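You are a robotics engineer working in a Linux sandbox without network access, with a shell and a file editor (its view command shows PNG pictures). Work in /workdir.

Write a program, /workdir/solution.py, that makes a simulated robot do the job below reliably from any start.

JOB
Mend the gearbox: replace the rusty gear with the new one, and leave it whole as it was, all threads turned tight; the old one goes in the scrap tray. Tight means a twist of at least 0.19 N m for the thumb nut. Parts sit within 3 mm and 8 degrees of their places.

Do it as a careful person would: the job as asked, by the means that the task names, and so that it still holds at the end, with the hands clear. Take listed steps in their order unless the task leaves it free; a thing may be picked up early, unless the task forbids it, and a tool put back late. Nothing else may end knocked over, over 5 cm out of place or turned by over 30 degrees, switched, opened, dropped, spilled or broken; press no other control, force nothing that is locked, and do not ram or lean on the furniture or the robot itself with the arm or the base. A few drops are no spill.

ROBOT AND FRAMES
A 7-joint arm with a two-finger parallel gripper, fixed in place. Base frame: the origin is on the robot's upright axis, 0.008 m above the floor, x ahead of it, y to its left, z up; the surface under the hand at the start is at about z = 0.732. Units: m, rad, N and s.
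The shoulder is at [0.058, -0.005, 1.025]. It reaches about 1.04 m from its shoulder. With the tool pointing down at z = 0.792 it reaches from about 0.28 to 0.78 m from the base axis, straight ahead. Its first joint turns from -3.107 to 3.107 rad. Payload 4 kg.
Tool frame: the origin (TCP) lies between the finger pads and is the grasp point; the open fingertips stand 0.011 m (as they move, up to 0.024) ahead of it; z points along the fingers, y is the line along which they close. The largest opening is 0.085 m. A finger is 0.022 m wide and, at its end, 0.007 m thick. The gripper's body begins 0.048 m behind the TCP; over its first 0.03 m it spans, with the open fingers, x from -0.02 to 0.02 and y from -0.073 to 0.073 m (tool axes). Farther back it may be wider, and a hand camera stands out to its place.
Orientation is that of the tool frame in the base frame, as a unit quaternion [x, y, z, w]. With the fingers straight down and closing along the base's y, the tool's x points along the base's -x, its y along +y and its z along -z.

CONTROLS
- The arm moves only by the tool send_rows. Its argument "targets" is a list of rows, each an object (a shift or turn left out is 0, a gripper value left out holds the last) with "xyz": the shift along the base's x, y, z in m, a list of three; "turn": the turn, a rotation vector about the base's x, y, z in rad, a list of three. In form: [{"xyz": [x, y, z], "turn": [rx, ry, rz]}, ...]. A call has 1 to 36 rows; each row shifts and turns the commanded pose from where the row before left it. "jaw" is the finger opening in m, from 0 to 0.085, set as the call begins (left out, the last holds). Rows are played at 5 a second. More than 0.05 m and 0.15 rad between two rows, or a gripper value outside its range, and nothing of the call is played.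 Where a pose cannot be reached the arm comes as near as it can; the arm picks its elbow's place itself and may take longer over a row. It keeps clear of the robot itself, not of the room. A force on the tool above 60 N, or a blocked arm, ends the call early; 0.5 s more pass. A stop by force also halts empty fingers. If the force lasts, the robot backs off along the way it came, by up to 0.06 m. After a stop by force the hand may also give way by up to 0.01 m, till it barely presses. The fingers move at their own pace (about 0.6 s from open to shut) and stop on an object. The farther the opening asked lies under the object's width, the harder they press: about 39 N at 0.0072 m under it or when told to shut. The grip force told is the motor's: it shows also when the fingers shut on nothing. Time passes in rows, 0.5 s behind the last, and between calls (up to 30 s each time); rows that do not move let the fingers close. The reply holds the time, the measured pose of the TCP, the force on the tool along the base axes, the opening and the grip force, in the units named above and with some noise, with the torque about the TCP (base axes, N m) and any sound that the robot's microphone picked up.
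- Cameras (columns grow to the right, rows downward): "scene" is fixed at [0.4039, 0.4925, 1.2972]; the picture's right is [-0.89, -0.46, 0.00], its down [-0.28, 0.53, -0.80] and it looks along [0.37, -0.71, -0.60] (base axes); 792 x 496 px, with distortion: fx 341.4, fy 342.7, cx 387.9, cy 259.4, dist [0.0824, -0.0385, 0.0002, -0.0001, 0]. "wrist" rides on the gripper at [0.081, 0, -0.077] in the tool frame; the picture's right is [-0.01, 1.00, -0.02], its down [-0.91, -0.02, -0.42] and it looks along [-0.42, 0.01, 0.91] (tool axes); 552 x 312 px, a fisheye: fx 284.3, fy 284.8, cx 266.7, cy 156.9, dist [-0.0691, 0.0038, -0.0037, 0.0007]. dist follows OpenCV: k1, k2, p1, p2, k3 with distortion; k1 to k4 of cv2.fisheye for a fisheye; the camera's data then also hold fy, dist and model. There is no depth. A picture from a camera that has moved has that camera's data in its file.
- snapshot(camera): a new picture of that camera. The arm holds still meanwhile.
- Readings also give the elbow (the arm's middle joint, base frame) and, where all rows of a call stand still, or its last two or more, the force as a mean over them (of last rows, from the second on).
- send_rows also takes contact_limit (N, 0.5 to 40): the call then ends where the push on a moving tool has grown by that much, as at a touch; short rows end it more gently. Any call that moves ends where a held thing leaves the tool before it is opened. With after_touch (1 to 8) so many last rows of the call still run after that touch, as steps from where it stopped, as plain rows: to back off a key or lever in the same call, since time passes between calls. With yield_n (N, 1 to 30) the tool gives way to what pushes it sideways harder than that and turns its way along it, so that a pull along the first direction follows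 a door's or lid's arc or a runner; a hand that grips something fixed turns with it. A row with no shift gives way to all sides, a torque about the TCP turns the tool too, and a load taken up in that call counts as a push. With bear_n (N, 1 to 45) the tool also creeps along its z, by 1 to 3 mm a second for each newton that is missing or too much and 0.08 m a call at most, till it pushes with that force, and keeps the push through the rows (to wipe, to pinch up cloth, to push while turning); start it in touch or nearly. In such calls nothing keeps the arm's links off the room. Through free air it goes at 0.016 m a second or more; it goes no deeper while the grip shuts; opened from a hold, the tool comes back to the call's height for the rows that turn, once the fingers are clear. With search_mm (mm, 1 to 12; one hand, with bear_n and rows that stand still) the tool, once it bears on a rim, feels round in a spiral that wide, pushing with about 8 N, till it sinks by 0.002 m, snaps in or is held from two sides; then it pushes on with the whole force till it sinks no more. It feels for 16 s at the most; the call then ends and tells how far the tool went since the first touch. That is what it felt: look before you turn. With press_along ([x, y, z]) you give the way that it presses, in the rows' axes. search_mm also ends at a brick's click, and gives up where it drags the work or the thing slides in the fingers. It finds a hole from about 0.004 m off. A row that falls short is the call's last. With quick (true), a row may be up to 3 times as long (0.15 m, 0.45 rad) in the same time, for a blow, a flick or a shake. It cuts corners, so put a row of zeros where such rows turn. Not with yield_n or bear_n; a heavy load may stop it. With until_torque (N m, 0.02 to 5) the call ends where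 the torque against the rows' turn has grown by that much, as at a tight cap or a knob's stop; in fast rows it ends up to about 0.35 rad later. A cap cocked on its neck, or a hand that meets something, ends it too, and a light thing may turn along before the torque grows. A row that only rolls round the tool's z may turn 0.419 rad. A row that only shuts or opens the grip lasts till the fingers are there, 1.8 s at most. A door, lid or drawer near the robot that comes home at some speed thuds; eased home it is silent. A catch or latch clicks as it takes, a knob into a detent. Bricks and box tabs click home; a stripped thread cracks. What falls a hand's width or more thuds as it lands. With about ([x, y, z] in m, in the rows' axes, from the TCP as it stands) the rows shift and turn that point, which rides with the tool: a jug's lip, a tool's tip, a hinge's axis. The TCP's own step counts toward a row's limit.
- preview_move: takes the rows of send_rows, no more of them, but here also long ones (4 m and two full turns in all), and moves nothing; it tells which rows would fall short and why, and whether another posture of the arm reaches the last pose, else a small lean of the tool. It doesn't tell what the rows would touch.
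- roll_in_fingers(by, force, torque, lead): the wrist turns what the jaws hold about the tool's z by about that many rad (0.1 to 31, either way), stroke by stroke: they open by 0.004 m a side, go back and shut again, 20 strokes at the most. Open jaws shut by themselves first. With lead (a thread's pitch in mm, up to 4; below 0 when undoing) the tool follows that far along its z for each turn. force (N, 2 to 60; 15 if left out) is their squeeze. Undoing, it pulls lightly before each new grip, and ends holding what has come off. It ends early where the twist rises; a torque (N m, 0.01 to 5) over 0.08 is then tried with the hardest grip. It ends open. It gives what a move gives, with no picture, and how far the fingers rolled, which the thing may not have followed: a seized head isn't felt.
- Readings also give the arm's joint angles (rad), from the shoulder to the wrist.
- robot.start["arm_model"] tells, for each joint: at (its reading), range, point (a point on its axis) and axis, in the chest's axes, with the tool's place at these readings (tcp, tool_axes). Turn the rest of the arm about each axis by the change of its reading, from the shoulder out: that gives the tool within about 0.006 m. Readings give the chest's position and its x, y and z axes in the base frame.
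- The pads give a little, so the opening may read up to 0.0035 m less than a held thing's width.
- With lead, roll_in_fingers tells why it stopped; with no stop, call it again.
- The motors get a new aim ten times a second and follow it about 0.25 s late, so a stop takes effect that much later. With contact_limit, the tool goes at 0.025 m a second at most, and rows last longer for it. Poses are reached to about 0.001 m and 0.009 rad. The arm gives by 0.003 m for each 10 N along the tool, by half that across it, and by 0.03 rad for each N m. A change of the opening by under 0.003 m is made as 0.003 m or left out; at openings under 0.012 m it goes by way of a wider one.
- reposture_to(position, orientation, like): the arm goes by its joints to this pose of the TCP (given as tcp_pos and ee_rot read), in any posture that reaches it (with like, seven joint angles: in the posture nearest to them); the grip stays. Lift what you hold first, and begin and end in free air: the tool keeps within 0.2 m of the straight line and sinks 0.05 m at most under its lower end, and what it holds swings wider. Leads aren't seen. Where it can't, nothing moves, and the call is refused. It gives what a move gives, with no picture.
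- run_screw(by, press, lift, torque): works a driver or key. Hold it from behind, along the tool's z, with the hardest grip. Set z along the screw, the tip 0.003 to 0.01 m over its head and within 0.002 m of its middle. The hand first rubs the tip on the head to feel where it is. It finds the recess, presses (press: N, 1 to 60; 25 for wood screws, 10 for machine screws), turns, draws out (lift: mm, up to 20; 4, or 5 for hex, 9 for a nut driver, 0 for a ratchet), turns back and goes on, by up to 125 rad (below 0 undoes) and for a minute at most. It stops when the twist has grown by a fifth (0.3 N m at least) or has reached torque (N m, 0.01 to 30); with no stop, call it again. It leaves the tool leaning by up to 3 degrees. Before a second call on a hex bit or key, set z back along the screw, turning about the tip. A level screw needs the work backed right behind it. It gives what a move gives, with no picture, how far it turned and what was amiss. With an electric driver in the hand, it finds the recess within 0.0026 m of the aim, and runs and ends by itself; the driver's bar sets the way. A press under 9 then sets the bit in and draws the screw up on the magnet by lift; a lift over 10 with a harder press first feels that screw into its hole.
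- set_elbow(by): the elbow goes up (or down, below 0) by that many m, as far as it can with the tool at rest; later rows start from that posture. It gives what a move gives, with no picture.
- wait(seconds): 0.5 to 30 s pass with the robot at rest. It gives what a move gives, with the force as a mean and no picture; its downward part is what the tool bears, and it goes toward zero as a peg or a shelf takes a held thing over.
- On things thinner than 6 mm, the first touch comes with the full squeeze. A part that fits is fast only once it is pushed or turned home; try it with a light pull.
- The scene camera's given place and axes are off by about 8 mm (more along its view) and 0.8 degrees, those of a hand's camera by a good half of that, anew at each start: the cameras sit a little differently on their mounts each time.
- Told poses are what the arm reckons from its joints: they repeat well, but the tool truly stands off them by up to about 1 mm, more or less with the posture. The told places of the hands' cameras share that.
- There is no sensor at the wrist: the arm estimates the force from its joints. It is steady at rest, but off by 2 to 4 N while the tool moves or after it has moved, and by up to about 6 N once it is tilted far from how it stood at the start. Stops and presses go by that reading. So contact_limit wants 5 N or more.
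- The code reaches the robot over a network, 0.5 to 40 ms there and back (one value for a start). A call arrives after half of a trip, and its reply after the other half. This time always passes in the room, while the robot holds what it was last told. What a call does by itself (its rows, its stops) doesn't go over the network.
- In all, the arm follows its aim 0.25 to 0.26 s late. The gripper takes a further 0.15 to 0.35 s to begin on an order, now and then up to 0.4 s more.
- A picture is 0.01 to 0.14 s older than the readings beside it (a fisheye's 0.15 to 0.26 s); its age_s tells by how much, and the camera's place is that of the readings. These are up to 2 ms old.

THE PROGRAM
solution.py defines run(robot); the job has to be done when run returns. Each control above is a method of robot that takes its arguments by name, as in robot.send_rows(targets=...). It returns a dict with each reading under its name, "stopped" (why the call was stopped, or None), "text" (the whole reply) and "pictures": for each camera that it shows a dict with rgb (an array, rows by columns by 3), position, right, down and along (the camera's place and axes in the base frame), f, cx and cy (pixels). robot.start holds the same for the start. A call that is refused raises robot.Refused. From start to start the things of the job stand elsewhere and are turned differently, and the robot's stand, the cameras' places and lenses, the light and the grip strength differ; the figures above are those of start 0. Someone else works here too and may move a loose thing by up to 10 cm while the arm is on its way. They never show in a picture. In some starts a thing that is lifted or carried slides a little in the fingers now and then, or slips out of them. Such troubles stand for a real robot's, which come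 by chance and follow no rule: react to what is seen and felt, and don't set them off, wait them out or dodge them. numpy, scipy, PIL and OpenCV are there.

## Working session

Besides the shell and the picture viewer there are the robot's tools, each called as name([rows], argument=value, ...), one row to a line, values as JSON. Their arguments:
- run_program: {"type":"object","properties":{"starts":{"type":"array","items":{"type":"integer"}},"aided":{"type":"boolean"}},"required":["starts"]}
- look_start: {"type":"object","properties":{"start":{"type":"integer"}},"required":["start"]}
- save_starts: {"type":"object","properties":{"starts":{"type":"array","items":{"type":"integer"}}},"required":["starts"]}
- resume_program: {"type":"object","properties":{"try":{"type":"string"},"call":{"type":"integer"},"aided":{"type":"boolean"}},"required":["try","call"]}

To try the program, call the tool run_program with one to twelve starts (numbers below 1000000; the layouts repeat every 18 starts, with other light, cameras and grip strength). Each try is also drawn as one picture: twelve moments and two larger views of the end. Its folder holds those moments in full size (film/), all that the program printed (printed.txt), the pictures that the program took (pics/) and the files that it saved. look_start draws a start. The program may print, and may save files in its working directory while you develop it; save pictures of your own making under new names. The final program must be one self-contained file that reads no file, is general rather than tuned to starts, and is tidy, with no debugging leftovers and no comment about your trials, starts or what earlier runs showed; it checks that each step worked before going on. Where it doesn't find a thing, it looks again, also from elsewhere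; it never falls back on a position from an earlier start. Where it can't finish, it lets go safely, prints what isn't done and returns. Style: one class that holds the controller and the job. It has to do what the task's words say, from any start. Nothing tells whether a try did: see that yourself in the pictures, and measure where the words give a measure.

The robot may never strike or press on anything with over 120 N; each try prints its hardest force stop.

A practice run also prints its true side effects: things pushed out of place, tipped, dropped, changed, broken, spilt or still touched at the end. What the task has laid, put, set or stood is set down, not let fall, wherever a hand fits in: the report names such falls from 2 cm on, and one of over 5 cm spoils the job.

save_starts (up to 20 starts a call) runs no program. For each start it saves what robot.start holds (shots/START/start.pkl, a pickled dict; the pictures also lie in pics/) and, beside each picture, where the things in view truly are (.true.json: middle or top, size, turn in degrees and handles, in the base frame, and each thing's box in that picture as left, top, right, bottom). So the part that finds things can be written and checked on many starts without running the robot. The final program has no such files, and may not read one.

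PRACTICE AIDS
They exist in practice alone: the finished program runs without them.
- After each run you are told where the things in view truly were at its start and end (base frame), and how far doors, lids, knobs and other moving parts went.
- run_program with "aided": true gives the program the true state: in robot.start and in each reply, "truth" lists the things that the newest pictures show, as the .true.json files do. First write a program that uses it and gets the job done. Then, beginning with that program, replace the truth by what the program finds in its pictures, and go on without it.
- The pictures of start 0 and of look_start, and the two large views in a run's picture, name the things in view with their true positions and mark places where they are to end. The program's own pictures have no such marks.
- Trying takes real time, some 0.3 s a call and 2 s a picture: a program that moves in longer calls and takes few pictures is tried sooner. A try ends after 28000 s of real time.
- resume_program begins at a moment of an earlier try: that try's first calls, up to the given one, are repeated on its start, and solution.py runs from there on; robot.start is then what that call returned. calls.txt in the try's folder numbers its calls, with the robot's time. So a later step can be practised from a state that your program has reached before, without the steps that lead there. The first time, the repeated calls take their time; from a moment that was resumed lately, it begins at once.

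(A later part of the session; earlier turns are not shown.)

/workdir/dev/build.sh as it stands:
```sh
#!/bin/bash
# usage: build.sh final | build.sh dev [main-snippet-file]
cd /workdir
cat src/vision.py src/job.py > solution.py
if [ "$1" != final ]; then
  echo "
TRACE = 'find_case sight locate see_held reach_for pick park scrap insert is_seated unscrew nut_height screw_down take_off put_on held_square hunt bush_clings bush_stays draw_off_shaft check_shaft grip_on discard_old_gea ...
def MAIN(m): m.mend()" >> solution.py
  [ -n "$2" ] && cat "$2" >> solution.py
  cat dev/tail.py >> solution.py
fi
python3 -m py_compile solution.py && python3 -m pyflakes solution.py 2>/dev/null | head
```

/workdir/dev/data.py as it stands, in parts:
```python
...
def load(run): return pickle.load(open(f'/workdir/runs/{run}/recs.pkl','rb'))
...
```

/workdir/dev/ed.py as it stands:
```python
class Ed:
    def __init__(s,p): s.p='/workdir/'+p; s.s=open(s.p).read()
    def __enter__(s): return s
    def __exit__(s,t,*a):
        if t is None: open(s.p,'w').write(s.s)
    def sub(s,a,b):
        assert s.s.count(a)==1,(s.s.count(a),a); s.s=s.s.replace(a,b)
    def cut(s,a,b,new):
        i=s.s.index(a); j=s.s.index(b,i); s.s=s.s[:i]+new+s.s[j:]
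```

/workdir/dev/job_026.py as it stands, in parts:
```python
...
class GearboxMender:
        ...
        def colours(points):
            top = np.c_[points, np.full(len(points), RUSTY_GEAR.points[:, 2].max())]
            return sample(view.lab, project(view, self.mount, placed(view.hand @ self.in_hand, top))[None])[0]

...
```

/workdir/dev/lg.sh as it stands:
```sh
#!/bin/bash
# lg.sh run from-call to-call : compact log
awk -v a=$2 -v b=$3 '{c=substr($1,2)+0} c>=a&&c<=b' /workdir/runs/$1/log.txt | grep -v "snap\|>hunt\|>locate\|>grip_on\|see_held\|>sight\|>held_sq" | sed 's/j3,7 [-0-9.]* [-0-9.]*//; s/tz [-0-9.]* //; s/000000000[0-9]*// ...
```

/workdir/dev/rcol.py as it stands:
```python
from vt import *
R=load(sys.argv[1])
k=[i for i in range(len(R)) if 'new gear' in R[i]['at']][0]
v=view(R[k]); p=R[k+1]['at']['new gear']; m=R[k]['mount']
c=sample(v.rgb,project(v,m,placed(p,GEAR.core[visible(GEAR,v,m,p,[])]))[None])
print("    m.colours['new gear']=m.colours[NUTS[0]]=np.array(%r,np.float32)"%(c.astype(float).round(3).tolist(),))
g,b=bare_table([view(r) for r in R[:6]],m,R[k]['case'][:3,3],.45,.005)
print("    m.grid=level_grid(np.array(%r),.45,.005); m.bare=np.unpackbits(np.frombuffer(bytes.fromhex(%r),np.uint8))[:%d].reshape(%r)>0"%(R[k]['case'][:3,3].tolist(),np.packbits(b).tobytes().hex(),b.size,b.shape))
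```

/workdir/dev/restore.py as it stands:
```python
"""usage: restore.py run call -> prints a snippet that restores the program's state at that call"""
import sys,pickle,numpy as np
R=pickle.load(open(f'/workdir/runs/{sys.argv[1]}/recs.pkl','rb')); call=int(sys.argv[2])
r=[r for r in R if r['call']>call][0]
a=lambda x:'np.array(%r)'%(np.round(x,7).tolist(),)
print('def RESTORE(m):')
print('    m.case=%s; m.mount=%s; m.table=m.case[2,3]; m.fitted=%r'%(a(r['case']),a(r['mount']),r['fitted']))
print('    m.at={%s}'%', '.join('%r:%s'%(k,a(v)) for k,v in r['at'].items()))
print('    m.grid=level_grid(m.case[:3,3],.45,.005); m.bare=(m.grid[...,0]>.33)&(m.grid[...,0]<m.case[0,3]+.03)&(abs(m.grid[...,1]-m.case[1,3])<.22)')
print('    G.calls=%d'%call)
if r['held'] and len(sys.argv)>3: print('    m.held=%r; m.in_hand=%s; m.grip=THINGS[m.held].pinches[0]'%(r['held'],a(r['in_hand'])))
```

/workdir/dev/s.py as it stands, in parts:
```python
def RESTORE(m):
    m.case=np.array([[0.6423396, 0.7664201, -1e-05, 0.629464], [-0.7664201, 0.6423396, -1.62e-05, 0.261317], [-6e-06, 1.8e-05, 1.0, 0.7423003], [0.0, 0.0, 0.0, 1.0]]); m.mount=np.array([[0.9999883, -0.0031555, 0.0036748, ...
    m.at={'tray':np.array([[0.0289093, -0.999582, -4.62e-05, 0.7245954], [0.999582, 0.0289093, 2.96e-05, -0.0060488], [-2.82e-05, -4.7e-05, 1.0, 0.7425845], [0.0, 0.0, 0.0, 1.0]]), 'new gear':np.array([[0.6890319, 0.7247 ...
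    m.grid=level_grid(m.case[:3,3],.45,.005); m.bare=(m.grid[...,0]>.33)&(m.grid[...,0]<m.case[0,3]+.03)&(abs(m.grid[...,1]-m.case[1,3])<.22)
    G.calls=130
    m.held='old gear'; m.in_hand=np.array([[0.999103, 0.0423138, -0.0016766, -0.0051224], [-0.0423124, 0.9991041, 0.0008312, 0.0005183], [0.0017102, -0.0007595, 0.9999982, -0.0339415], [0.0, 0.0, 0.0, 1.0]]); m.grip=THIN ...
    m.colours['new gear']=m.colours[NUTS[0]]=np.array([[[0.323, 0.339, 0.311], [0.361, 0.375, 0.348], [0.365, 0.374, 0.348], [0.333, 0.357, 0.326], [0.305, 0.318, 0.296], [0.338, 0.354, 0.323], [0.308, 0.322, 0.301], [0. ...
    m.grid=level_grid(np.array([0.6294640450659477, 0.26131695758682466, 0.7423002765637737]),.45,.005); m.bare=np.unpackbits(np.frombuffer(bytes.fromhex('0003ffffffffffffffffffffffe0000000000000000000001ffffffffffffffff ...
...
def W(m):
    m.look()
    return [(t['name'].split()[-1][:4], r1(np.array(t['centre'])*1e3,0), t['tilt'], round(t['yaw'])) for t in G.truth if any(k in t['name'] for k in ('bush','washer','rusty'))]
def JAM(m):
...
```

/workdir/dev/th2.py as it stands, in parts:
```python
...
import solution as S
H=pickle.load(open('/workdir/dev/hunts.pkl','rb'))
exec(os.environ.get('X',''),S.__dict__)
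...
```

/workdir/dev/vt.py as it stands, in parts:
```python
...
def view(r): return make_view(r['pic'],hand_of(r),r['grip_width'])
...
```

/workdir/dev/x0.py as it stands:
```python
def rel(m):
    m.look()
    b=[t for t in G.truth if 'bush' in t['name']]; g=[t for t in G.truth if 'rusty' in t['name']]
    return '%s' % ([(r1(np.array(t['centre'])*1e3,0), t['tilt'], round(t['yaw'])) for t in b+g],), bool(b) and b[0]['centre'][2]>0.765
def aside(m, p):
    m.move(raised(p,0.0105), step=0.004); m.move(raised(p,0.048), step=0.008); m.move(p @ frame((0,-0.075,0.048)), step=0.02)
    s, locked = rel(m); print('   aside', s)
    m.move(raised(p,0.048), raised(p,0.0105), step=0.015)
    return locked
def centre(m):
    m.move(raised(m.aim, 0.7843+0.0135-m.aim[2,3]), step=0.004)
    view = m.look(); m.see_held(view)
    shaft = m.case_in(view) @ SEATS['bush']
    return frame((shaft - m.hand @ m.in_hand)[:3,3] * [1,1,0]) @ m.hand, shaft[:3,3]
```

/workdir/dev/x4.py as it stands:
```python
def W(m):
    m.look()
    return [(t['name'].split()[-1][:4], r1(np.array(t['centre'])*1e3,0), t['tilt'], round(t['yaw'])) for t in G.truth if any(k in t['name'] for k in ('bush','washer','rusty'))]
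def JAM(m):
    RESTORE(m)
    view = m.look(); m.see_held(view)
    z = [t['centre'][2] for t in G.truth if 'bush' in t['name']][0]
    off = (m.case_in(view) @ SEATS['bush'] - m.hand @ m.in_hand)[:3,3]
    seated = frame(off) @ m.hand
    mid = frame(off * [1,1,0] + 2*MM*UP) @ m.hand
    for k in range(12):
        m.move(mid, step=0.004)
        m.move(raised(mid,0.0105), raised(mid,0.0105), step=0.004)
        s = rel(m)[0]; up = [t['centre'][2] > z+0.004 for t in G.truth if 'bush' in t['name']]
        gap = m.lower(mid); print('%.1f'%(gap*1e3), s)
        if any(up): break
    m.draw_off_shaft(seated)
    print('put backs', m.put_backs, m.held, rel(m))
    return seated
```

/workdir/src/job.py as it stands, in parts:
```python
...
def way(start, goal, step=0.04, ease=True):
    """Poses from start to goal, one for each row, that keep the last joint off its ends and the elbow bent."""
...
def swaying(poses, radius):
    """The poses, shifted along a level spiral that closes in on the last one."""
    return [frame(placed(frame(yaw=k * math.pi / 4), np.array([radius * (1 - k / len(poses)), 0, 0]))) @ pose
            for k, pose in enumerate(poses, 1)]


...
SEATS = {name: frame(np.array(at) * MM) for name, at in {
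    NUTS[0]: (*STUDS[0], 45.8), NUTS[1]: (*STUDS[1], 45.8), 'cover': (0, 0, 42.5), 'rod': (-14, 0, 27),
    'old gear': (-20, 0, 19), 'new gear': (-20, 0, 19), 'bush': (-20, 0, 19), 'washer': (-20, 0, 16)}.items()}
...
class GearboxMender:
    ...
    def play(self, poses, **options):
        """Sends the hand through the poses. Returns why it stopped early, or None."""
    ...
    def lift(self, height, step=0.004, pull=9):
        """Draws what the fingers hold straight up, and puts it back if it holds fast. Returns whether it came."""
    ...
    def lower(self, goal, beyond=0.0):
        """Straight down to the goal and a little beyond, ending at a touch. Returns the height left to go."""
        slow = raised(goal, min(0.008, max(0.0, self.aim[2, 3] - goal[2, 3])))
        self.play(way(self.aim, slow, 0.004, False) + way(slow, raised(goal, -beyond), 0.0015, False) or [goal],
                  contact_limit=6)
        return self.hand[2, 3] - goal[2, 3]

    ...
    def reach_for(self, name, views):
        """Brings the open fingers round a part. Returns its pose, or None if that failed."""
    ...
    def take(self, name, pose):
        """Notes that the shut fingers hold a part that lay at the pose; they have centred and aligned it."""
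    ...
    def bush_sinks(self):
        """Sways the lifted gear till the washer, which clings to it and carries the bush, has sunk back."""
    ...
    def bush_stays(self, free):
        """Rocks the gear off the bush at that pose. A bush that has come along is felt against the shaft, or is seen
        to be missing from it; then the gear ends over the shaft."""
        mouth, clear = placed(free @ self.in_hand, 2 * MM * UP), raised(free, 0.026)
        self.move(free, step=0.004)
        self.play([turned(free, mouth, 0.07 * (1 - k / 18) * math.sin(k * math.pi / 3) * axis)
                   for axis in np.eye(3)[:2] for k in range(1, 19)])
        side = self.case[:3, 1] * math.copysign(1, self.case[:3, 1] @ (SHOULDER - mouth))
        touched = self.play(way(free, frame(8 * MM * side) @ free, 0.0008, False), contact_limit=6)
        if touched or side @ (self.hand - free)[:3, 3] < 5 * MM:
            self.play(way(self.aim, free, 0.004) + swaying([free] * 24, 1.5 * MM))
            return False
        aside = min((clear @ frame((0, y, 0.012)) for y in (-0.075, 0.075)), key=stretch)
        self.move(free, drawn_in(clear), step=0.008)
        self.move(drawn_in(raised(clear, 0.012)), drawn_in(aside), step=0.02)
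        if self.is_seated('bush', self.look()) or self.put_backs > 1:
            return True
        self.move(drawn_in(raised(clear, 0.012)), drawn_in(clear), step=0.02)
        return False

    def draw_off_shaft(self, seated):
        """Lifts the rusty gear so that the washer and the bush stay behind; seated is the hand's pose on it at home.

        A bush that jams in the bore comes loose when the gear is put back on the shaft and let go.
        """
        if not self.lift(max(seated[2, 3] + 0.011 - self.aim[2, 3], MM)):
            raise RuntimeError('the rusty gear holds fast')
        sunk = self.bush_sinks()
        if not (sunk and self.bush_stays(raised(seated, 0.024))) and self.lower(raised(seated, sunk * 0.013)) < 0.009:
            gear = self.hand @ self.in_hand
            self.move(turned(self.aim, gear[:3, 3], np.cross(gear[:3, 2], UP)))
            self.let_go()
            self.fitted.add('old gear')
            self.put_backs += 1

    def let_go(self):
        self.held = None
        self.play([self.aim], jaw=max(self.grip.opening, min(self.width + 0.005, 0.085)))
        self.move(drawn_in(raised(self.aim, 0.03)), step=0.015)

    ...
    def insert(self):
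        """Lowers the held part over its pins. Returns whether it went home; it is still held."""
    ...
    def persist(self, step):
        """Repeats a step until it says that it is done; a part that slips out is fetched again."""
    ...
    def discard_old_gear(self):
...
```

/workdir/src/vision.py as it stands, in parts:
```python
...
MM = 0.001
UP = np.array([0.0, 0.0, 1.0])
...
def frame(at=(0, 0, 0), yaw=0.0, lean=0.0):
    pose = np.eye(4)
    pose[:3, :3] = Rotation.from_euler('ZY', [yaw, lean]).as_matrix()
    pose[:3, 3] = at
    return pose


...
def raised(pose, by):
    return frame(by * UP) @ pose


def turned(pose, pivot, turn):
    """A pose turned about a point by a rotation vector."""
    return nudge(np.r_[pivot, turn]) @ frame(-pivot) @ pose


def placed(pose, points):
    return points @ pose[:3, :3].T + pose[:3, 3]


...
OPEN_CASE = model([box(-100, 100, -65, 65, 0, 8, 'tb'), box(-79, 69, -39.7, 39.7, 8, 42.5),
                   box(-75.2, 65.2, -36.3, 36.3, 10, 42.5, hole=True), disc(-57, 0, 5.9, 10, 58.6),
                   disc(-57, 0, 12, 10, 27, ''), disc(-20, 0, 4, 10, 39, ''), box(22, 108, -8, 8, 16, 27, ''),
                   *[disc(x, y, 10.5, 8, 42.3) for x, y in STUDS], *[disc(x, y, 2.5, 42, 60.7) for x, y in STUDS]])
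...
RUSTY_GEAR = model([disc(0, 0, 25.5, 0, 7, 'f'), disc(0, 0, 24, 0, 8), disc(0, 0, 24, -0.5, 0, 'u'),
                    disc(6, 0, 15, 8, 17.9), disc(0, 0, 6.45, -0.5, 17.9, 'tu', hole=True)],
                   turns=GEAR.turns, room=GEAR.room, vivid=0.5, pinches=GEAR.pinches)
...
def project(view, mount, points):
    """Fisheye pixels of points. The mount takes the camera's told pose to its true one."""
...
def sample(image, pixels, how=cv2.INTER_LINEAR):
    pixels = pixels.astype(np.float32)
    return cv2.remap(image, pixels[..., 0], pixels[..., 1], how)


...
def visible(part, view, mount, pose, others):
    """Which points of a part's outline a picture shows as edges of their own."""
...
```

resume_program(try="053_start167", call=130, aided=true)

```text
start 167: the program ran to its end; ended at 412 s after 17 calls; force stops 0; side effects: gb gear old is still touched; picture: runs/078_start167/film.png
truly, at the start (base frame, m): gear case middle [0.629, 0.26, 0.772], turned -50.0 degrees; gear middle [0.685, 0.55, 0.76], turned -46.0 degrees; drive pinion middle [0.593, 0.304, 0.781], turned -50.0 degrees; drive slider middle [0.671, 0.211, 0.769], turned -50.0 degrees; gear case cover middle [0.626, 0.264, 0.793], turned -50.0 degrees; thumb nut middle [0.565, 0.259, 0.795], turned -50.0 degrees; thumb nut middle [0.693, 0.262, 0.795], turned -50.0 degrees; scrap tray top [0.724, -0.007, 0.746], turned -91.0 degrees; scrap tray middle [0.724, -0.007, 0.754], turned -91.0 degrees
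truly, at the end (base frame, m): gear case middle [0.629, 0.261, 0.772], turned -50.0 degrees; thrust washer middle [0.617, 0.276, 0.759], turned -47.0 degrees; gear bush middle [0.617, 0.276, 0.781], turned -50.0 degrees; gear middle [0.685, 0.55, 0.76], turned -46.0 degrees; drive pinion middle [0.593, 0.304, 0.781], turned -50.0 degrees; drive slider middle [0.671, 0.211, 0.769], turned -50.0 degrees; connecting rod middle [0.59, 0.075, 0.746], turned -67.0 degrees; slider wiper middle [0.672, 0.209, 0.776], turned -50.0 degrees; gear case cover middle [0.49, 0.428, 0.751], turned -29.0 degrees; thumb nut middle [0.54, 0.171, 0.749], turned 152.0 degrees; thumb nut middle [0.494, 0.227, 0.749], turned 169.0 degrees; rusty gear middle [0.617, 0.277, 0.793], turned -50.0 degrees; scrap tray top [0.724, -0.007, 0.746], turned -91.0 degrees; gear board middle [0.672, 0.541, 0.75], turned -75.0 degrees; scrap tray middle [0.724, -0.007, 0.754], turned -91.0 degrees; gearbox leaflet middle [0.944, 0.332, 0.875], turned -91.0 degrees
0.6 [([616.0, 276.0, 794.0], 0, -50)]
0.4 [([616.0, 276.0, 781.0], 0, -50), ([616.0, 275.0, 793.0], 0, -50)]
put backs 0 old gear ('[([617.0, 276.0, 781.0], 4, -50), ([617.0, 277.0, 793.0], 1, -50)]', True)
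sim 412.3 real 73 calls 147
```

```bash
cd /workdir; dev/lg.sh 078_start167 139 150 260 | cut -c1-250
```

```text
139 send 7 {'cl': 6} p [619.3,271.9,808.2] e [-0.5,-0.7,0.4] f [-0.3,-0.8,-0.8] w 0.03 
139 >draw_off_shaft [] old gear
139 >lift [] old gear
140 send 5 {'cl': 9} p [619.1,272.5,808.9] e [-0.7,-0.1,0.1] f [0.5,-1.7,-1.6] w 0.03 
140 <lift True
140 >bush_clings [] old gear
141 fit RUSTY 1 q 0.77 d [-1.7,0.6,1.6,1.1,2.8,0.6] at [617.3,276.3,776.5]
141 in hand [1.1,0.8,-0.5,-0.0,-0.0,-2.8]
141 [([0.616,0.276,0.772],0)]
141 <bush_clings False
141 >bush_stays [] old gear
142 send 6 p [619.3,272.6,820.2] e [-0.5,-0.0,0.5] f [1.2,-1.4,-1.7] w 0.03 
143 send 36 p [619.8,272.5,819.6] e [-0.0,-0.1,-0.1] f [0.8,-0.2,-2.9] w 0.03 
144 send 10 {'cl': 6} p [618.6,272.2,819.7] e [4.9,4.7,0.0] f [1.0,0.2,-3.1] w 0.03 stopped in row 7: TOUCH
145 send 29 p [621.4,273.8,818.7] e [1.6,1.2,-1.0] f [-5.0,-6.5,-0.5] w 0.03 
145 <bush_stays False
146 send 7 {'cl': 6} p [621.3,273.7,818.3] e [1.5,1.1,9.6] f [0.0,-2.1,-1.2] w 0.03 stopped in row 4: TOUCH
```

```bash
cd /workdir/dev; cat > /tmp/e.py <<'EOF'
import sys; sys.path.insert(0,'/workdir/dev')
from ed import Ed
with Ed('src/job.py') as e:
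    e.cut("        touched = self.play(way(free", "        aside = min(", """        self.play(way(free, frame(6 * MM * side) @ free, MM) + [frame(6 * MM * side) @ free])
        if side @ (self.hand - free)[:3, 3] < 3.5 * MM:
            self.play(way(self.aim, free, 0.004) + swaying([free] * 16, 1.5 * MM))
            return False
""")
    e.cut("        sunk = self.bush_sinks()", "            gear = self.hand", """        sunk = self.bush_sinks()
        if sunk and self.bush_stays(raised(seated, 0.024)):
            return
        if self.lower(raised(seated, 0.013 if sunk else 0.0)) < 0.013:
""")
EOF
python3 /tmp/e.py; cd ..; dev/build.sh dev dev/s.py; sed -n '/def bush_stays/,/def let_go/p' src/job.py
```

```text
    def bush_stays(self, free):
        """Rocks the gear off the bush at that pose. A bush that has come along is felt against the shaft, or is seen
        to be missing from it; then the gear ends over the shaft."""
        mouth, clear = placed(free @ self.in_hand, 2 * MM * UP), raised(free, 0.026)
        self.move(free, step=0.004)
        self.play([turned(free, mouth, 0.07 * (1 - k / 18) * math.sin(k * math.pi / 3) * axis)
                   for axis in np.eye(3)[:2] for k in range(1, 19)])
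        side = self.case[:3, 1] * math.copysign(1, self.case[:3, 1] @ (SHOULDER - mouth))
        self.play(way(free, frame(6 * MM * side) @ free, MM) + [frame(6 * MM * side) @ free])
        if side @ (self.hand - free)[:3, 3] < 3.5 * MM:
            self.play(way(self.aim, free, 0.004) + swaying([free] * 16, 1.5 * MM))
            return False
        aside = min((clear @ frame((0, y, 0.012)) for y in (-0.075, 0.075)), key=stretch)
        self.move(free, drawn_in(clear), step=0.008)
        self.move(drawn_in(raised(clear, 0.012)), drawn_in(aside), step=0.02)
        if self.is_seated('bush', self.look()) or self.put_backs > 1:
            return True
        self.move(drawn_in(raised(clear, 0.012)), drawn_in(clear), step=0.02)
        return False

    def draw_off_shaft(self, seated):
        """Lifts the rusty gear so that the washer and the bush stay behind; seated is the hand's pose on it at home.

        A bush that jams in the bore comes loose when the gear is put back on the shaft and let go.
        """
        if not self.lift(max(seated[2, 3] + 0.011 - self.aim[2, 3], MM)):
            raise RuntimeError('the rusty gear holds fast')
        sunk = self.bush_sinks()
        if sunk and self.bush_stays(raised(seated, 0.024)):
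            return
        if self.lower(raised(seated, 0.013 if sunk else 0.0)) < 0.013:
            gear = self.hand @ self.in_hand
            self.move(turned(self.aim, gear[:3, 3], np.cross(gear[:3, 2], UP)))
            self.let_go()
            self.fitted.add('old gear')
            self.put_backs += 1

    def let_go(self):
```

resume_program(try="053_start167", call=130, aided=true)

```text
start 167: the program ran to its end; ended at 421 s after 23 calls; force stops 0; side effects: none; picture: runs/079_start167/film.png
truly, at the start (base frame, m): gear case middle [0.629, 0.26, 0.772], turned -50.0 degrees; gear middle [0.685, 0.55, 0.76], turned -46.0 degrees; drive pinion middle [0.593, 0.304, 0.781], turned -50.0 degrees; drive slider middle [0.671, 0.211, 0.769], turned -50.0 degrees; gear case cover middle [0.626, 0.264, 0.793], turned -50.0 degrees; thumb nut middle [0.565, 0.259, 0.795], turned -50.0 degrees; thumb nut middle [0.693, 0.262, 0.795], turned -50.0 degrees; scrap tray top [0.724, -0.007, 0.746], turned -91.0 degrees; scrap tray middle [0.724, -0.007, 0.754], turned -91.0 degrees
truly, at the end (base frame, m): gear case middle [0.629, 0.261, 0.772], turned -50.0 degrees; thrust washer middle [0.617, 0.276, 0.759], turned -47.0 degrees; gear bush middle [0.616, 0.276, 0.771], turned -50.0 degrees; gear middle [0.685, 0.55, 0.76], turned -46.0 degrees; drive pinion middle [0.593, 0.304, 0.781], turned -50.0 degrees; drive slider middle [0.671, 0.211, 0.769], turned -50.0 degrees; connecting rod middle [0.59, 0.075, 0.746], turned -67.0 degrees; slider wiper middle [0.672, 0.209, 0.776], turned -50.0 degrees; gear case cover middle [0.49, 0.428, 0.751], turned -29.0 degrees; thumb nut middle [0.54, 0.171, 0.749], turned 152.0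 degrees; thumb nut middle [0.494, 0.227, 0.749], turned 169.0 degrees; rusty gear middle [0.617, 0.275, 0.781], turned -50.0 degrees; gear board middle [0.672, 0.541, 0.75], turned -75.0 degrees; scrap tray middle [0.724, -0.007, 0.754], turned -91.0 degrees; gearbox leaflet middle [0.944, 0.332, 0.875], turned -91.0 degrees
0.4 [([616.0, 276.0, 794.0], 0, -50)]
0.3 [([616.0, 276.0, 781.0], 0, -50), ([616.0, 275.0, 793.0], 0, -50)]
put backs 1 None ('[([616.0, 276.0, 771.0], 0, -50), ([617.0, 275.0, 781.0], 9, -50)]', True)
Traceback (most recent call last):
  File "solution.py", line 1653, in run
    try: MAIN(G.m)
         ~~~~^^^^^
  File "solution.py", line 1584, in MAIN
    pose = m.reach_for('old gear', []); m.play([m.aim], jaw=0.0); m.take('old gear', pose)
                                                                  ~~~~~~^^^^^^^^^^^^^^^^^^
  File "solution.py", line 1125, in take
    in_hand = np.linalg.inv(self.hand) @ pose
              ~~~~~~~~~~~~~~~~~~~~~~~~~^~~~~~
ValueError: matmul: Input operand 1 does not have enough dimensions (has 0, gufunc core with signature (n?,k),(k,m?)->(n?,m?) requires 1)

sim 421.3 real 69 calls 153
```

```bash
cd /workdir; cat > dev/x7.py <<'EOF'
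def MAIN(m):
    seated = JAM(m)
    if m.held: return
    def stuck(tag):
        w = W(m); print(tag, m.reading['contact_force'], m.width, w)
        return any(x[0]=='bush' and x[1][2]>775 for x in w)
    m.play([m.aim], jaw=0.02); print(m.lower(raised(seated, 0.006))); m.let_go(); stuck('pressed')
    pose = m.reach_for('old gear', []); m.play([m.aim], jaw=0.0); m.take('old gear', pose)
    seated = m.aim; m.lift(0.011); up = m.aim
    for k in range(3):
        m.play(swaying([up]*24, MM)); m.play(swaying([up]*24, 1.5*MM))
        if not stuck('sway'): return
    axis = (m.hand @ m.in_hand)[:3,3]
    for d in ((0,2.5),(0,-2.5)):
      for sign in (1,-1):
        p = up @ frame((d[0]*MM,d[1]*MM,0))
        m.play([p,p]+[turned(p, axis, sign*0.1*k*UP) for k in range(1,11)]+[turned(up, axis, sign*0.1*k*UP) for k in range(10,-1,-1)]); m.play(swaying([up]*24, 1.5*MM))
        if not stuck('loaded twist'): return
EOF
cat dev/r167.py dev/c167.py dev/x0.py dev/x4.py dev/x7.py > dev/s.py; dev/build.sh dev dev/s.py
```

```text
(no output)
```

resume_program(try="053_start167", call=130, aided=true)

```text
start 167: the program ran to its end; ended at 427 s after 28 calls; force stops 0; side effects: none; picture: runs/080_start167/film.png
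truly, at the start (base frame, m): gear case middle [0.629, 0.26, 0.772], turned -50.0 degrees; gear middle [0.685, 0.55, 0.76], turned -46.0 degrees; drive pinion middle [0.593, 0.304, 0.781], turned -50.0 degrees; drive slider middle [0.671, 0.211, 0.769], turned -50.0 degrees; gear case cover middle [0.626, 0.264, 0.793], turned -50.0 degrees; thumb nut middle [0.565, 0.259, 0.795], turned -50.0 degrees; thumb nut middle [0.693, 0.262, 0.795], turned -50.0 degrees; scrap tray top [0.724, -0.007, 0.746], turned -91.0 degrees; scrap tray middle [0.724, -0.007, 0.754], turned -91.0 degrees
truly, at the end (base frame, m): gear case middle [0.629, 0.261, 0.772], turned -50.0 degrees; thrust washer middle [0.617, 0.276, 0.759], turned -46.0 degrees; gear bush middle [0.616, 0.276, 0.771], turned -46.0 degrees; gear middle [0.685, 0.55, 0.76], turned -46.0 degrees; drive pinion middle [0.593, 0.304, 0.781], turned -50.0 degrees; drive slider middle [0.671, 0.211, 0.769], turned -50.0 degrees; connecting rod middle [0.59, 0.075, 0.746], turned -67.0 degrees; slider wiper middle [0.672, 0.209, 0.776], turned -50.0 degrees; gear case cover middle [0.49, 0.428, 0.751], turned -29.0 degrees; thumb nut middle [0.54, 0.171, 0.749], turned 152.0 degrees; thumb nut middle [0.494, 0.227, 0.749], turned 169.0 degrees; rusty gear middle [0.617, 0.275, 0.781], turned -47.0 degrees; gear board middle [0.672, 0.541, 0.75], turned -75.0 degrees; scrap tray middle [0.724, -0.007, 0.754], turned -91.0 degrees; gearbox leaflet middle [0.944, 0.332, 0.875], turned -91.0 degrees
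0.8 [([616.0, 276.0, 793.0], 0, -50)]
0.4 [([616.0, 276.0, 781.0], 0, -46), ([616.0, 276.0, 794.0], 0, -50)]
put backs 1 None ('[([616.0, 276.0, 771.0], 0, -47), ([617.0, 275.0, 781.0], 9, -49)]', True)
0.012804725080173607
pressed [2.1, -1.3, 1.4] 0.0384 [('wash', [617.0, 276.0, 759.0], 0, -46), ('bush', [616.0, 276.0, 771.0], 0, -46), ('gear', [617.0, 275.0, 781.0], 9, -47)]
Traceback (most recent call last):
  File "solution.py", line 1660, in run
    try: MAIN(G.m)
         ~~~~^^^^^
  File "solution.py", line 1585, in MAIN
    pose = m.reach_for('old gear', []); m.play([m.aim], jaw=0.0); m.take('old gear', pose)
                                                                  ~~~~~~^^^^^^^^^^^^^^^^^^
  File "solution.py", line 1125, in take
    in_hand = np.linalg.inv(self.hand) @ pose
              ~~~~~~~~~~~~~~~~~~~~~~~~~^~~~~~
ValueError: matmul: Input operand 1 does not have enough dimensions (has 0, gufunc core with signature (n?,k),(k,m?)->(n?,m?) requires 1)

sim 427.0 real 95 calls 158
```

```bash
cd /workdir; python3 dev/restore.py 053_start164 133 > dev/r164.py; (cd dev; python3 rcol.py 053_start164) >> dev/r164.py; cut -c1-200 dev/r164.py; cat > dev/x8.py <<'EOF'
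def MAIN(m):
    RESTORE(m); m.astray.add('old gear')
    def step():
        if m.put_backs > 1: return True
        r = m.discard_old_gear(); print(r, m.put_backs, W(m)); return r
    m.persist(step)
    if m.put_backs < 2: m.persist(m.check_shaft)
    print(m.fitted, W(m))
EOF
cat dev/r164.py dev/x0.py dev/x4.py dev/x8.py > dev/s.py; dev/build.sh dev dev/s.py
```

```text
def RESTORE(m):
    m.case=np.array([[0.4886479, 0.8724811, 1.76e-05, 0.6948019], [-0.8724811, 0.4886479, 2.9e-06, 0.1117255], [-6.1e-06, -1.67e-05, 1.0, 0.7313017], [0.0, 0.0, 0.0, 1.0]]); m.mount=np.array([[0.99999
    m.at={'tray':np.array([[0.5046737, -0.8633102, -1.8e-06, 0.8471937], [0.8633102, 0.5046737, 1.68e-05, -0.0718552], [-1.36e-05, -1e-05, 1.0, 0.7315409], [0.0, 0.0, 0.0, 1.0]]), 'new gear':np.array(
    m.grid=level_grid(m.case[:3,3],.45,.005); m.bare=(m.grid[...,0]>.33)&(m.grid[...,0]<m.case[0,3]+.03)&(abs(m.grid[...,1]-m.case[1,3])<.22)
    G.calls=133
    m.colours['new gear']=m.colours[NUTS[0]]=np.array([[[0.303, 0.299, 0.295], [0.327, 0.328, 0.324], [0.277, 0.266, 0.263], [0.311, 0.3, 0.299], [0.316, 0.308, 0.296], [0.321, 0.313, 0.307], [0.324, 
    m.grid=level_grid(np.array([0.694534662303598, 0.11191554086044218, 0.731304454447706]),.45,.005); m.bare=np.unpackbits(np.frombuffer(bytes.fromhex('7fffffffffffffffffffffffffe0000000000000000003f
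```

resume_program(try="053_start164", call=133, aided=true)

```text
start 164: the program ran to its end; ended at 934 s after 149 calls; force stops 0; side effects: none; picture: runs/081_start164/film.png
truly, at the start (base frame, m): gear case middle [0.694, 0.112, 0.762], turned -61.0 degrees; gear middle [0.738, 0.36, 0.75], turned 97.0 degrees; drive pinion middle [0.667, 0.162, 0.771], turned -61.0 degrees; drive slider middle [0.726, 0.055, 0.759], turned -61.0 degrees; gear case cover middle [0.692, 0.116, 0.783], turned -61.0 degrees; thumb nut middle [0.631, 0.123, 0.785], turned -61.0 degrees; thumb nut middle [0.757, 0.101, 0.785], turned -61.0 degrees; scrap tray top [0.847, -0.072, 0.736], turned -121.0 degrees; scrap tray middle [0.847, -0.072, 0.744], turned -121.0 degrees
truly, at the end (base frame, m): gear case middle [0.694, 0.112, 0.762], turned -61.0 degrees; thrust washer middle [0.684, 0.13, 0.749], turned -62.0 degrees; gear bush middle [0.685, 0.129, 0.761], turned -62.0 degrees; gear middle [0.738, 0.36, 0.75], turned 97.0 degrees; drive pinion middle [0.667, 0.161, 0.771], turned -61.0 degrees; drive slider middle [0.725, 0.055, 0.759], turned -60.0 degrees; connecting rod middle [0.6, 0.251, 0.736], turned -47.0 degrees; slider wiper middle [0.726, 0.053, 0.766], turned -60.0 degrees; gear case cover middle [0.609, -0.068, 0.741], turned -78.0 degrees; thumb nut middle [0.59, 0.041, 0.739], turned 144.0 degrees; thumb nut middle [0.555, 0.106, 0.739], turned 155.0 degrees; rusty gear middle [0.686, 0.126, 0.775], turned -62.0 degrees; scrap tray top [0.847, -0.072, 0.736], turned -121.0 degrees; gear board middle [0.703, 0.44, 0.74], turned -89.0 degrees; grey work shorts middle [0.801, 0.731, 0.772], its own corners (two of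 the hem, then the upper outer ends) [[0.767, 0.674, 0.738], [0.872, 0.645, 0.738], [0.853, 0.833, 0.738], [0.734, 0.752, 0.738]], the middle of its top edge [0.709, 0.812, 0.738], 20% lying open; small laundry basket middle [0.803, 0.732, 0.777], turned -85.0 degrees
truly, parts that move: brown shipping carton back wall turns from 90 (shut) to 0 (open) degrees: 178 at the start, 178 to 178 on the way, 178 at the end; brown shipping carton back top flap turns from 90 (shut) to 0 (open) degrees: 0 at the start, 0 to 0 on the way, 0 at the end; brown shipping carton left wall turns from 90 (shut) to 0 (open) degrees: 2 at the start, 2 to 2 on the way, 2 at the end; brown shipping carton left bottom flap turns from 90 (shut) to 0 (open) degrees: 0 at the start, 0 to 0 on the way, 0 at the end; brown shipping carton left top flap turns from 90 (shut) to 0 (open) degrees: 0 at the start, 0 to 0 on the way, 0 at the end
False 0 []
False 0 []
~~~^^^^^^
  File "solution.py", line 1438, in persist
    if step():
       ~~~~^^
  File "solution.py", line 1581, in step
    r = m.discard_old_gear(); print(r, m.put_backs, W(m)); return r
  File "solution.py", line 1628, in g
    try: out = f(self, *a, **k)
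               ~^^^^^^^^^^^^^^^
  File "solution.py", line 1452, in discard_old_gear
    if self.pick('old gear'):
       ~~~~~~~~~^^^^^^^^^^^^
  File "solution.py", line 1628, in g
    try: out = f(self, *a, **k)
               ~^^^^^^^^^^^^^^^
  File "solution.py", line 1141, in pick
    views = self.locate(name, 0.0 if name in (*ROUND, *self.astray) else roll_of(self.grip_on(name)[1]))
  File "solution.py", line 1628, in g
    try: out = f(self, *a, **k)
               ~^^^^^^^^^^^^^^^
  File "solution.py", line 1050, in locate
    raise RuntimeError(f'the {name} is not to be seen')
RuntimeError: the old gear is not to be seen

sim 933.7 real 615 calls 282
```

```bash
cd /workdir; dev/lg.sh 081_start164 133 290 220 | grep "HUNT\|PLAN\|cl'\|jaw': 0.0}\|fit RUSTY\|<\|!" | cut -c1-200 | head -70; dev/lg.sh 053_start164 133 147 220 | grep "HUNT\|PLAN\|cl'\|jaw': 0.0}\|fit RUSTY\|<\|!" | cut -c1-200; cat dev/rcol.py
```

```text
139 HUNT old gear 0.52 [933.3,204.2,759.9] tilt 141 [([0.686,0.126,0.775],28)]
145 HUNT old gear 0.6 [882.8,303.1,752.9] tilt 51 [([0.686,0.126,0.775],28)]
151 HUNT old gear 0.34 [682.8,71.2,766.1] tilt 49 [([0.686,0.126,0.775],28)]
157 HUNT old gear 0.4 [734.2,357.7,749.8] tilt 0 [([0.686,0.126,0.775],28)]
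163 HUNT old gear 0.4 [715.6,43.2,782.7] tilt 113 [([0.686,0.126,0.775],28)]
169 HUNT old gear 0.49 [671.5,25.3,756.1] tilt 143 [([0.686,0.126,0.775],28)]
175 HUNT old gear 0.39 [653.2,203.4,758.2] tilt 134 [([0.686,0.126,0.775],28)]
175 PLAN old gear 38 roll -0.41 tilt 0.66 pinch [6.0,0.0,-20.0]
178 fit RUSTY 1 q 0.21 d [0.8,-0.4,0.0,0.0,0.0,-0.6] at [879.1,302.7,750.7]
178 <pick False
178 <discard_old_gear False
190 HUNT old gear 0.51 [916.2,302.7,749.4] tilt 130 [([0.686,0.126,0.775],28)]
196 HUNT old gear 0.5 [912.6,303.5,751.1] tilt 127 [([0.686,0.126,0.775],28)]
202 HUNT old gear 0.03 [690.2,126.9,756.1] tilt 0 [([0.686,0.126,0.775],28)]
208 HUNT old gear 0.4 [914.3,303.7,752.7] tilt 135 [([0.686,0.126,0.775],28)]
214 HUNT old gear 0.55 [904.0,297.1,754.0] tilt 128 [([0.686,0.126,0.775],28)]
220 HUNT old gear 0.52 [915.9,306.7,756.3] tilt 134 [([0.686,0.126,0.775],28)]
226 HUNT old gear 0.21 [762.0,53.2,771.6] tilt 111 [([0.686,0.126,0.775],28)]
232 HUNT old gear 0.42 [728.6,365.3,753.1] tilt 4 [([0.686,0.126,0.775],28)]
232 PLAN old gear 66 roll 0.09 tilt 0.67 pinch [-0.0,-0.0,-18.0]
234 fit RUSTY 1 q 0.23 d [-0.6,0.9,-0.0,0.0,-0.0,-0.0] at [918.7,304.9,760.3]
234 <pick False
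234 <discard_old_gear False
246 HUNT old gear 0.5 [933.6,308.3,750.0] tilt 129 [([0.686,0.126,0.775],28)]
252 HUNT old gear 0.48 [933.2,309.7,749.6] tilt 129 [([0.686,0.126,0.775],28)]
258 HUNT old gear 0.32 [929.4,327.6,733.7] tilt 0 [([0.686,0.126,0.775],28)]
264 HUNT old gear 0.44 [934.9,296.7,761.3] tilt 93 [([0.686,0.126,0.775],28)]
270 HUNT old gear 0.44 [925.9,308.7,757.1] tilt 99 [([0.686,0.126,0.775],28)]
276 HUNT old gear 0.13 [685.9,126.0,759.5] tilt 0 [([0.686,0.126,0.775],28)]
282 HUNT old gear 0.33 [725.9,365.6,753.7] tilt 11 [([0.686,0.126,0.775],28)]
282 !locate RuntimeError('the old gear is not to be seen')
282 !pick RuntimeError('the old gear is not to be seen')
282 !discard_old_gear RuntimeError('the old gear is not to be seen')
139 HUNT old gear 1.02 [685.8,127.2,770.0] tilt 28 [([0.686,0.126,0.775],28)]
139 PLAN old gear 38 roll 1.87 tilt 0.12 pinch [-6.0,-0.0,-21.0]
141 fit RUSTY 1 q 0.66 d [-0.0,-0.2,0.0,0.0,0.0,1.7] at [684.2,129.6,767.0]
143 send 10 {'cl': 6} p [694.3,112.2,796.5] e [0.5,0.4,0.4] f [-0.9,-0.5,-0.8] w 0.0384 
144 send 1 {'jaw': 0.0} p [694.2,112.1,796.2] e [0.4,0.3,0.1] f [-0.1,-1.1,-0.2] w 0.03 
145 send 11 {'cl': 9} p [694.3,112.3,824.7] e [0.5,0.5,0.6] f [-1.1,-0.7,-4.1] w 0.03 
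145 <lift True
145 <pick True
147 fit RUSTY 1 q 0.77 d [-4.2,-0.2,2.0,-2.9,-0.6,0.4] at [837.4,-70.9,794.1]
147 <sight True
from vt import *
R=load(sys.argv[1])
k=[i for i in range(len(R)) if 'new gear' in R[i]['at']][0]
v=view(R[k]); p=R[k+1]['at']['new gear']; m=R[k]['mount']
c=sample(v.rgb,project(v,m,placed(p,GEAR.core[visible(GEAR,v,m,p,[])]))[None])
print("    m.colours['new gear']=m.colours[NUTS[0]]=np.array(%r,np.float32)"%(c.astype(float).round(3).tolist(),))
g,b=bare_table([view(r) for r in R[:6]],m,R[k]['case'][:3,3],.45,.005)
print("    m.grid=level_grid(np.array(%r),.45,.005); m.bare=np.unpackbits(np.frombuffer(bytes.fromhex(%r),np.uint8))[:%d].reshape(%r)>0"%(R[k]['case'][:3,3].tolist(),np.packbits(b).tobytes().hex(),b.size,b.shape))
```

```bash
cd /workdir/dev; cat > rold.py <<'EOF'
from vt import *
R=load(sys.argv[1]); r=R[int(sys.argv[2])]
v=view(r); p=r['case']@SEATS['old gear']; m=r['mount']
c=sample(v.rgb,project(v,m,placed(p,RUSTY_GEAR.core[visible(RUSTY_GEAR,v,m,p,[(OPEN_CASE,r['case'])])]))[None])
print("    m.colours['old gear']=np.array(%r,np.float32)"%(c.astype(float).round(3).tolist(),))
EOF
python3 rold.py 053_start164 25 >> r164.py; cd ..; tail -1 dev/r164.py | cut -c1-200; cat dev/r164.py dev/x0.py dev/x4.py dev/x8.py > dev/s.py; dev/build.sh dev dev/s.py
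```

```text
    m.grid=level_grid(np.array([0.694534662303598, 0.11191554086044218, 0.731304454447706]),.45,.005); m.bare=np.unpackbits(np.frombuffer(bytes.fromhex('7fffffffffffffffffffffffffe0000000000000000003fTraceback (most recent call last):
  File "/workdir/dev/rold.py", line 3, in <module>
    v=view(r); p=r['case']@SEATS['old gear']; m=r['mount']
                           ^^^^^
NameError: name 'SEATS' is not defined
```

resume_program(try="053_start164", call=133, aided=true)

```text
start 164: the program ran to its end; ended at 570 s after 48 calls; force stops 0; side effects: none; picture: runs/082_start164/film.png
truly, at the start (base frame, m): gear case middle [0.694, 0.112, 0.762], turned -61.0 degrees; gear middle [0.738, 0.36, 0.75], turned 97.0 degrees; drive pinion middle [0.667, 0.162, 0.771], turned -61.0 degrees; drive slider middle [0.726, 0.055, 0.759], turned -61.0 degrees; gear case cover middle [0.692, 0.116, 0.783], turned -61.0 degrees; thumb nut middle [0.631, 0.123, 0.785], turned -61.0 degrees; thumb nut middle [0.757, 0.101, 0.785], turned -61.0 degrees; scrap tray top [0.847, -0.072, 0.736], turned -121.0 degrees; scrap tray middle [0.847, -0.072, 0.744], turned -121.0 degrees
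truly, at the end (base frame, m): gear case middle [0.694, 0.112, 0.762], turned -61.0 degrees; gear bush middle [0.685, 0.129, 0.761], turned -62.0 degrees; gear middle [0.738, 0.36, 0.75], turned 97.0 degrees; drive pinion middle [0.667, 0.161, 0.771], turned -61.0 degrees; drive slider middle [0.725, 0.055, 0.759], turned -60.0 degrees; connecting rod middle [0.6, 0.251, 0.736], turned -47.0 degrees; slider wiper middle [0.726, 0.053, 0.766], turned -60.0 degrees; gear case cover middle [0.609, -0.068, 0.741], turned -78.0 degrees; thumb nut middle [0.59, 0.041, 0.739], turned 144.0 degrees; thumb nut middle [0.555, 0.106, 0.739], turned 155.0 degrees; rusty gear middle [0.686, 0.126, 0.775], turned -62.0 degrees; scrap tray top [0.847, -0.072, 0.736], turned -121.0 degrees; gear board middle [0.703, 0.44, 0.74], turned -89.0 degrees
~~~^^^^^^
  File "solution.py", line 1438, in persist
    if step():
       ~~~~^^
  File "solution.py", line 1581, in step
    r = m.discard_old_gear(); print(r, m.put_backs, W(m)); return r
  File "solution.py", line 1628, in g
    try: out = f(self, *a, **k)
               ~^^^^^^^^^^^^^^^
  File "solution.py", line 1452, in discard_old_gear
    if self.pick('old gear'):
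       ~~~~~~~~~^^^^^^^^^^^^
  File "solution.py", line 1628, in g
    try: out = f(self, *a, **k)
               ~^^^^^^^^^^^^^^^
  File "solution.py", line 1141, in pick
    views = self.locate(name, 0.0 if name in (*ROUND, *self.astray) else roll_of(self.grip_on(name)[1]))
  File "solution.py", line 1628, in g
    try: out = f(self, *a, **k)
               ~^^^^^^^^^^^^^^^
  File "solution.py", line 1050, in locate
    raise RuntimeError(f'the {name} is not to be seen')
RuntimeError: the old gear is not to be seen

sim 570.4 real 206 calls 181
```

```bash
cd /workdir/dev; sed -i "s/SEATS\['old gear'\]/frame((-0.02,0,0.019))/" rold.py; python3 rold.py 053_start164 25 >> r164.py; cd ..; tail -1 dev/r164.py | cut -c1-200; cat dev/r164.py dev/x0.py dev/x4.py dev/x8.py > dev/s.py; dev/build.sh dev dev/s.py
```

```text
    m.colours['old gear']=np.array([[[0.501, 0.329, 0.274], [0.441, 0.292, 0.247], [0.391, 0.268, 0.229], [0.39, 0.274, 0.237], [0.409, 0.287, 0.248], [0.41, 0.289, 0.25], [0.408, 0.292, 0.253], [0.39
```

resume_program(try="053_start164", call=133, aided=true)

```text
start 164: the program ran to its end; ended at 591 s after 79 calls; force stops 0; side effects: none; picture: runs/083_start164/film.png
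truly, at the start (base frame, m): gear case middle [0.694, 0.112, 0.762], turned -61.0 degrees; gear middle [0.738, 0.36, 0.75], turned 97.0 degrees; drive pinion middle [0.667, 0.162, 0.771], turned -61.0 degrees; drive slider middle [0.726, 0.055, 0.759], turned -61.0 degrees; gear case cover middle [0.692, 0.116, 0.783], turned -61.0 degrees; thumb nut middle [0.631, 0.123, 0.785], turned -61.0 degrees; thumb nut middle [0.757, 0.101, 0.785], turned -61.0 degrees; scrap tray top [0.847, -0.072, 0.736], turned -121.0 degrees; scrap tray middle [0.847, -0.072, 0.744], turned -121.0 degrees
truly, at the end (base frame, m): gear case middle [0.694, 0.112, 0.762], turned -61.0 degrees; gear bush middle [0.685, 0.129, 0.761], turned -61.0 degrees; gear middle [0.738, 0.36, 0.75], turned 97.0 degrees; drive pinion middle [0.667, 0.161, 0.771], turned -61.0 degrees; drive slider middle [0.725, 0.055, 0.759], turned -60.0 degrees; connecting rod middle [0.6, 0.251, 0.736], turned -47.0 degrees; slider wiper middle [0.726, 0.053, 0.766], turned -60.0 degrees; gear case cover middle [0.609, -0.068, 0.741], turned -78.0 degrees; thumb nut middle [0.59, 0.041, 0.739], turned 144.0 degrees; thumb nut middle [0.555, 0.106, 0.739], turned 155.0 degrees; rusty gear middle [0.685, 0.129, 0.771], turned -62.0 degrees; scrap tray top [0.847, -0.072, 0.736], turned -121.0 degrees; scrap tray middle [0.847, -0.072, 0.744], turned -121.0 degrees; gearbox leaflet middle [0.974, 0.269, 0.865], turned -75.0 degrees; gear board middle [0.703, 0.44, 0.74], turned -89.0 degrees
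truly, parts that move: brown shipping carton back wall turns from 90 (shut) to 0 (open) degrees: 178 at the start, 178 to 178 on the way, 178 at the end
False 1 [('bush', [685.0, 129.0, 761.0], 0, -60), ('gear', [686.0, 129.0, 772.0], 10, -62)]
False 1 [('bush', [685.0, 129.0, 761.0], 0, -60), ('gear', [686.0, 129.0, 772.0], 10, -62)]
False 1 [('bush', [685.0, 129.0, 761.0], 0, -60), ('gear', [686.0, 129.0, 772.0], 10, -62)]
False 1 [('bush', [685.0, 129.0, 761.0], 0, -60), ('gear', [686.0, 129.0, 772.0], 10, -62)]
False 2 [('bush', [685.0, 129.0, 761.0], 0, -61), ('gear', [685.0, 129.0, 771.0], 9, -62)]
{'bush', 'washer', 'old gear'} [('bush', [685.0, 129.0, 761.0], 0, -61), ('gear', [685.0, 129.0, 771.0], 9, -62)]
sim 589.5 real 279 calls 212
```

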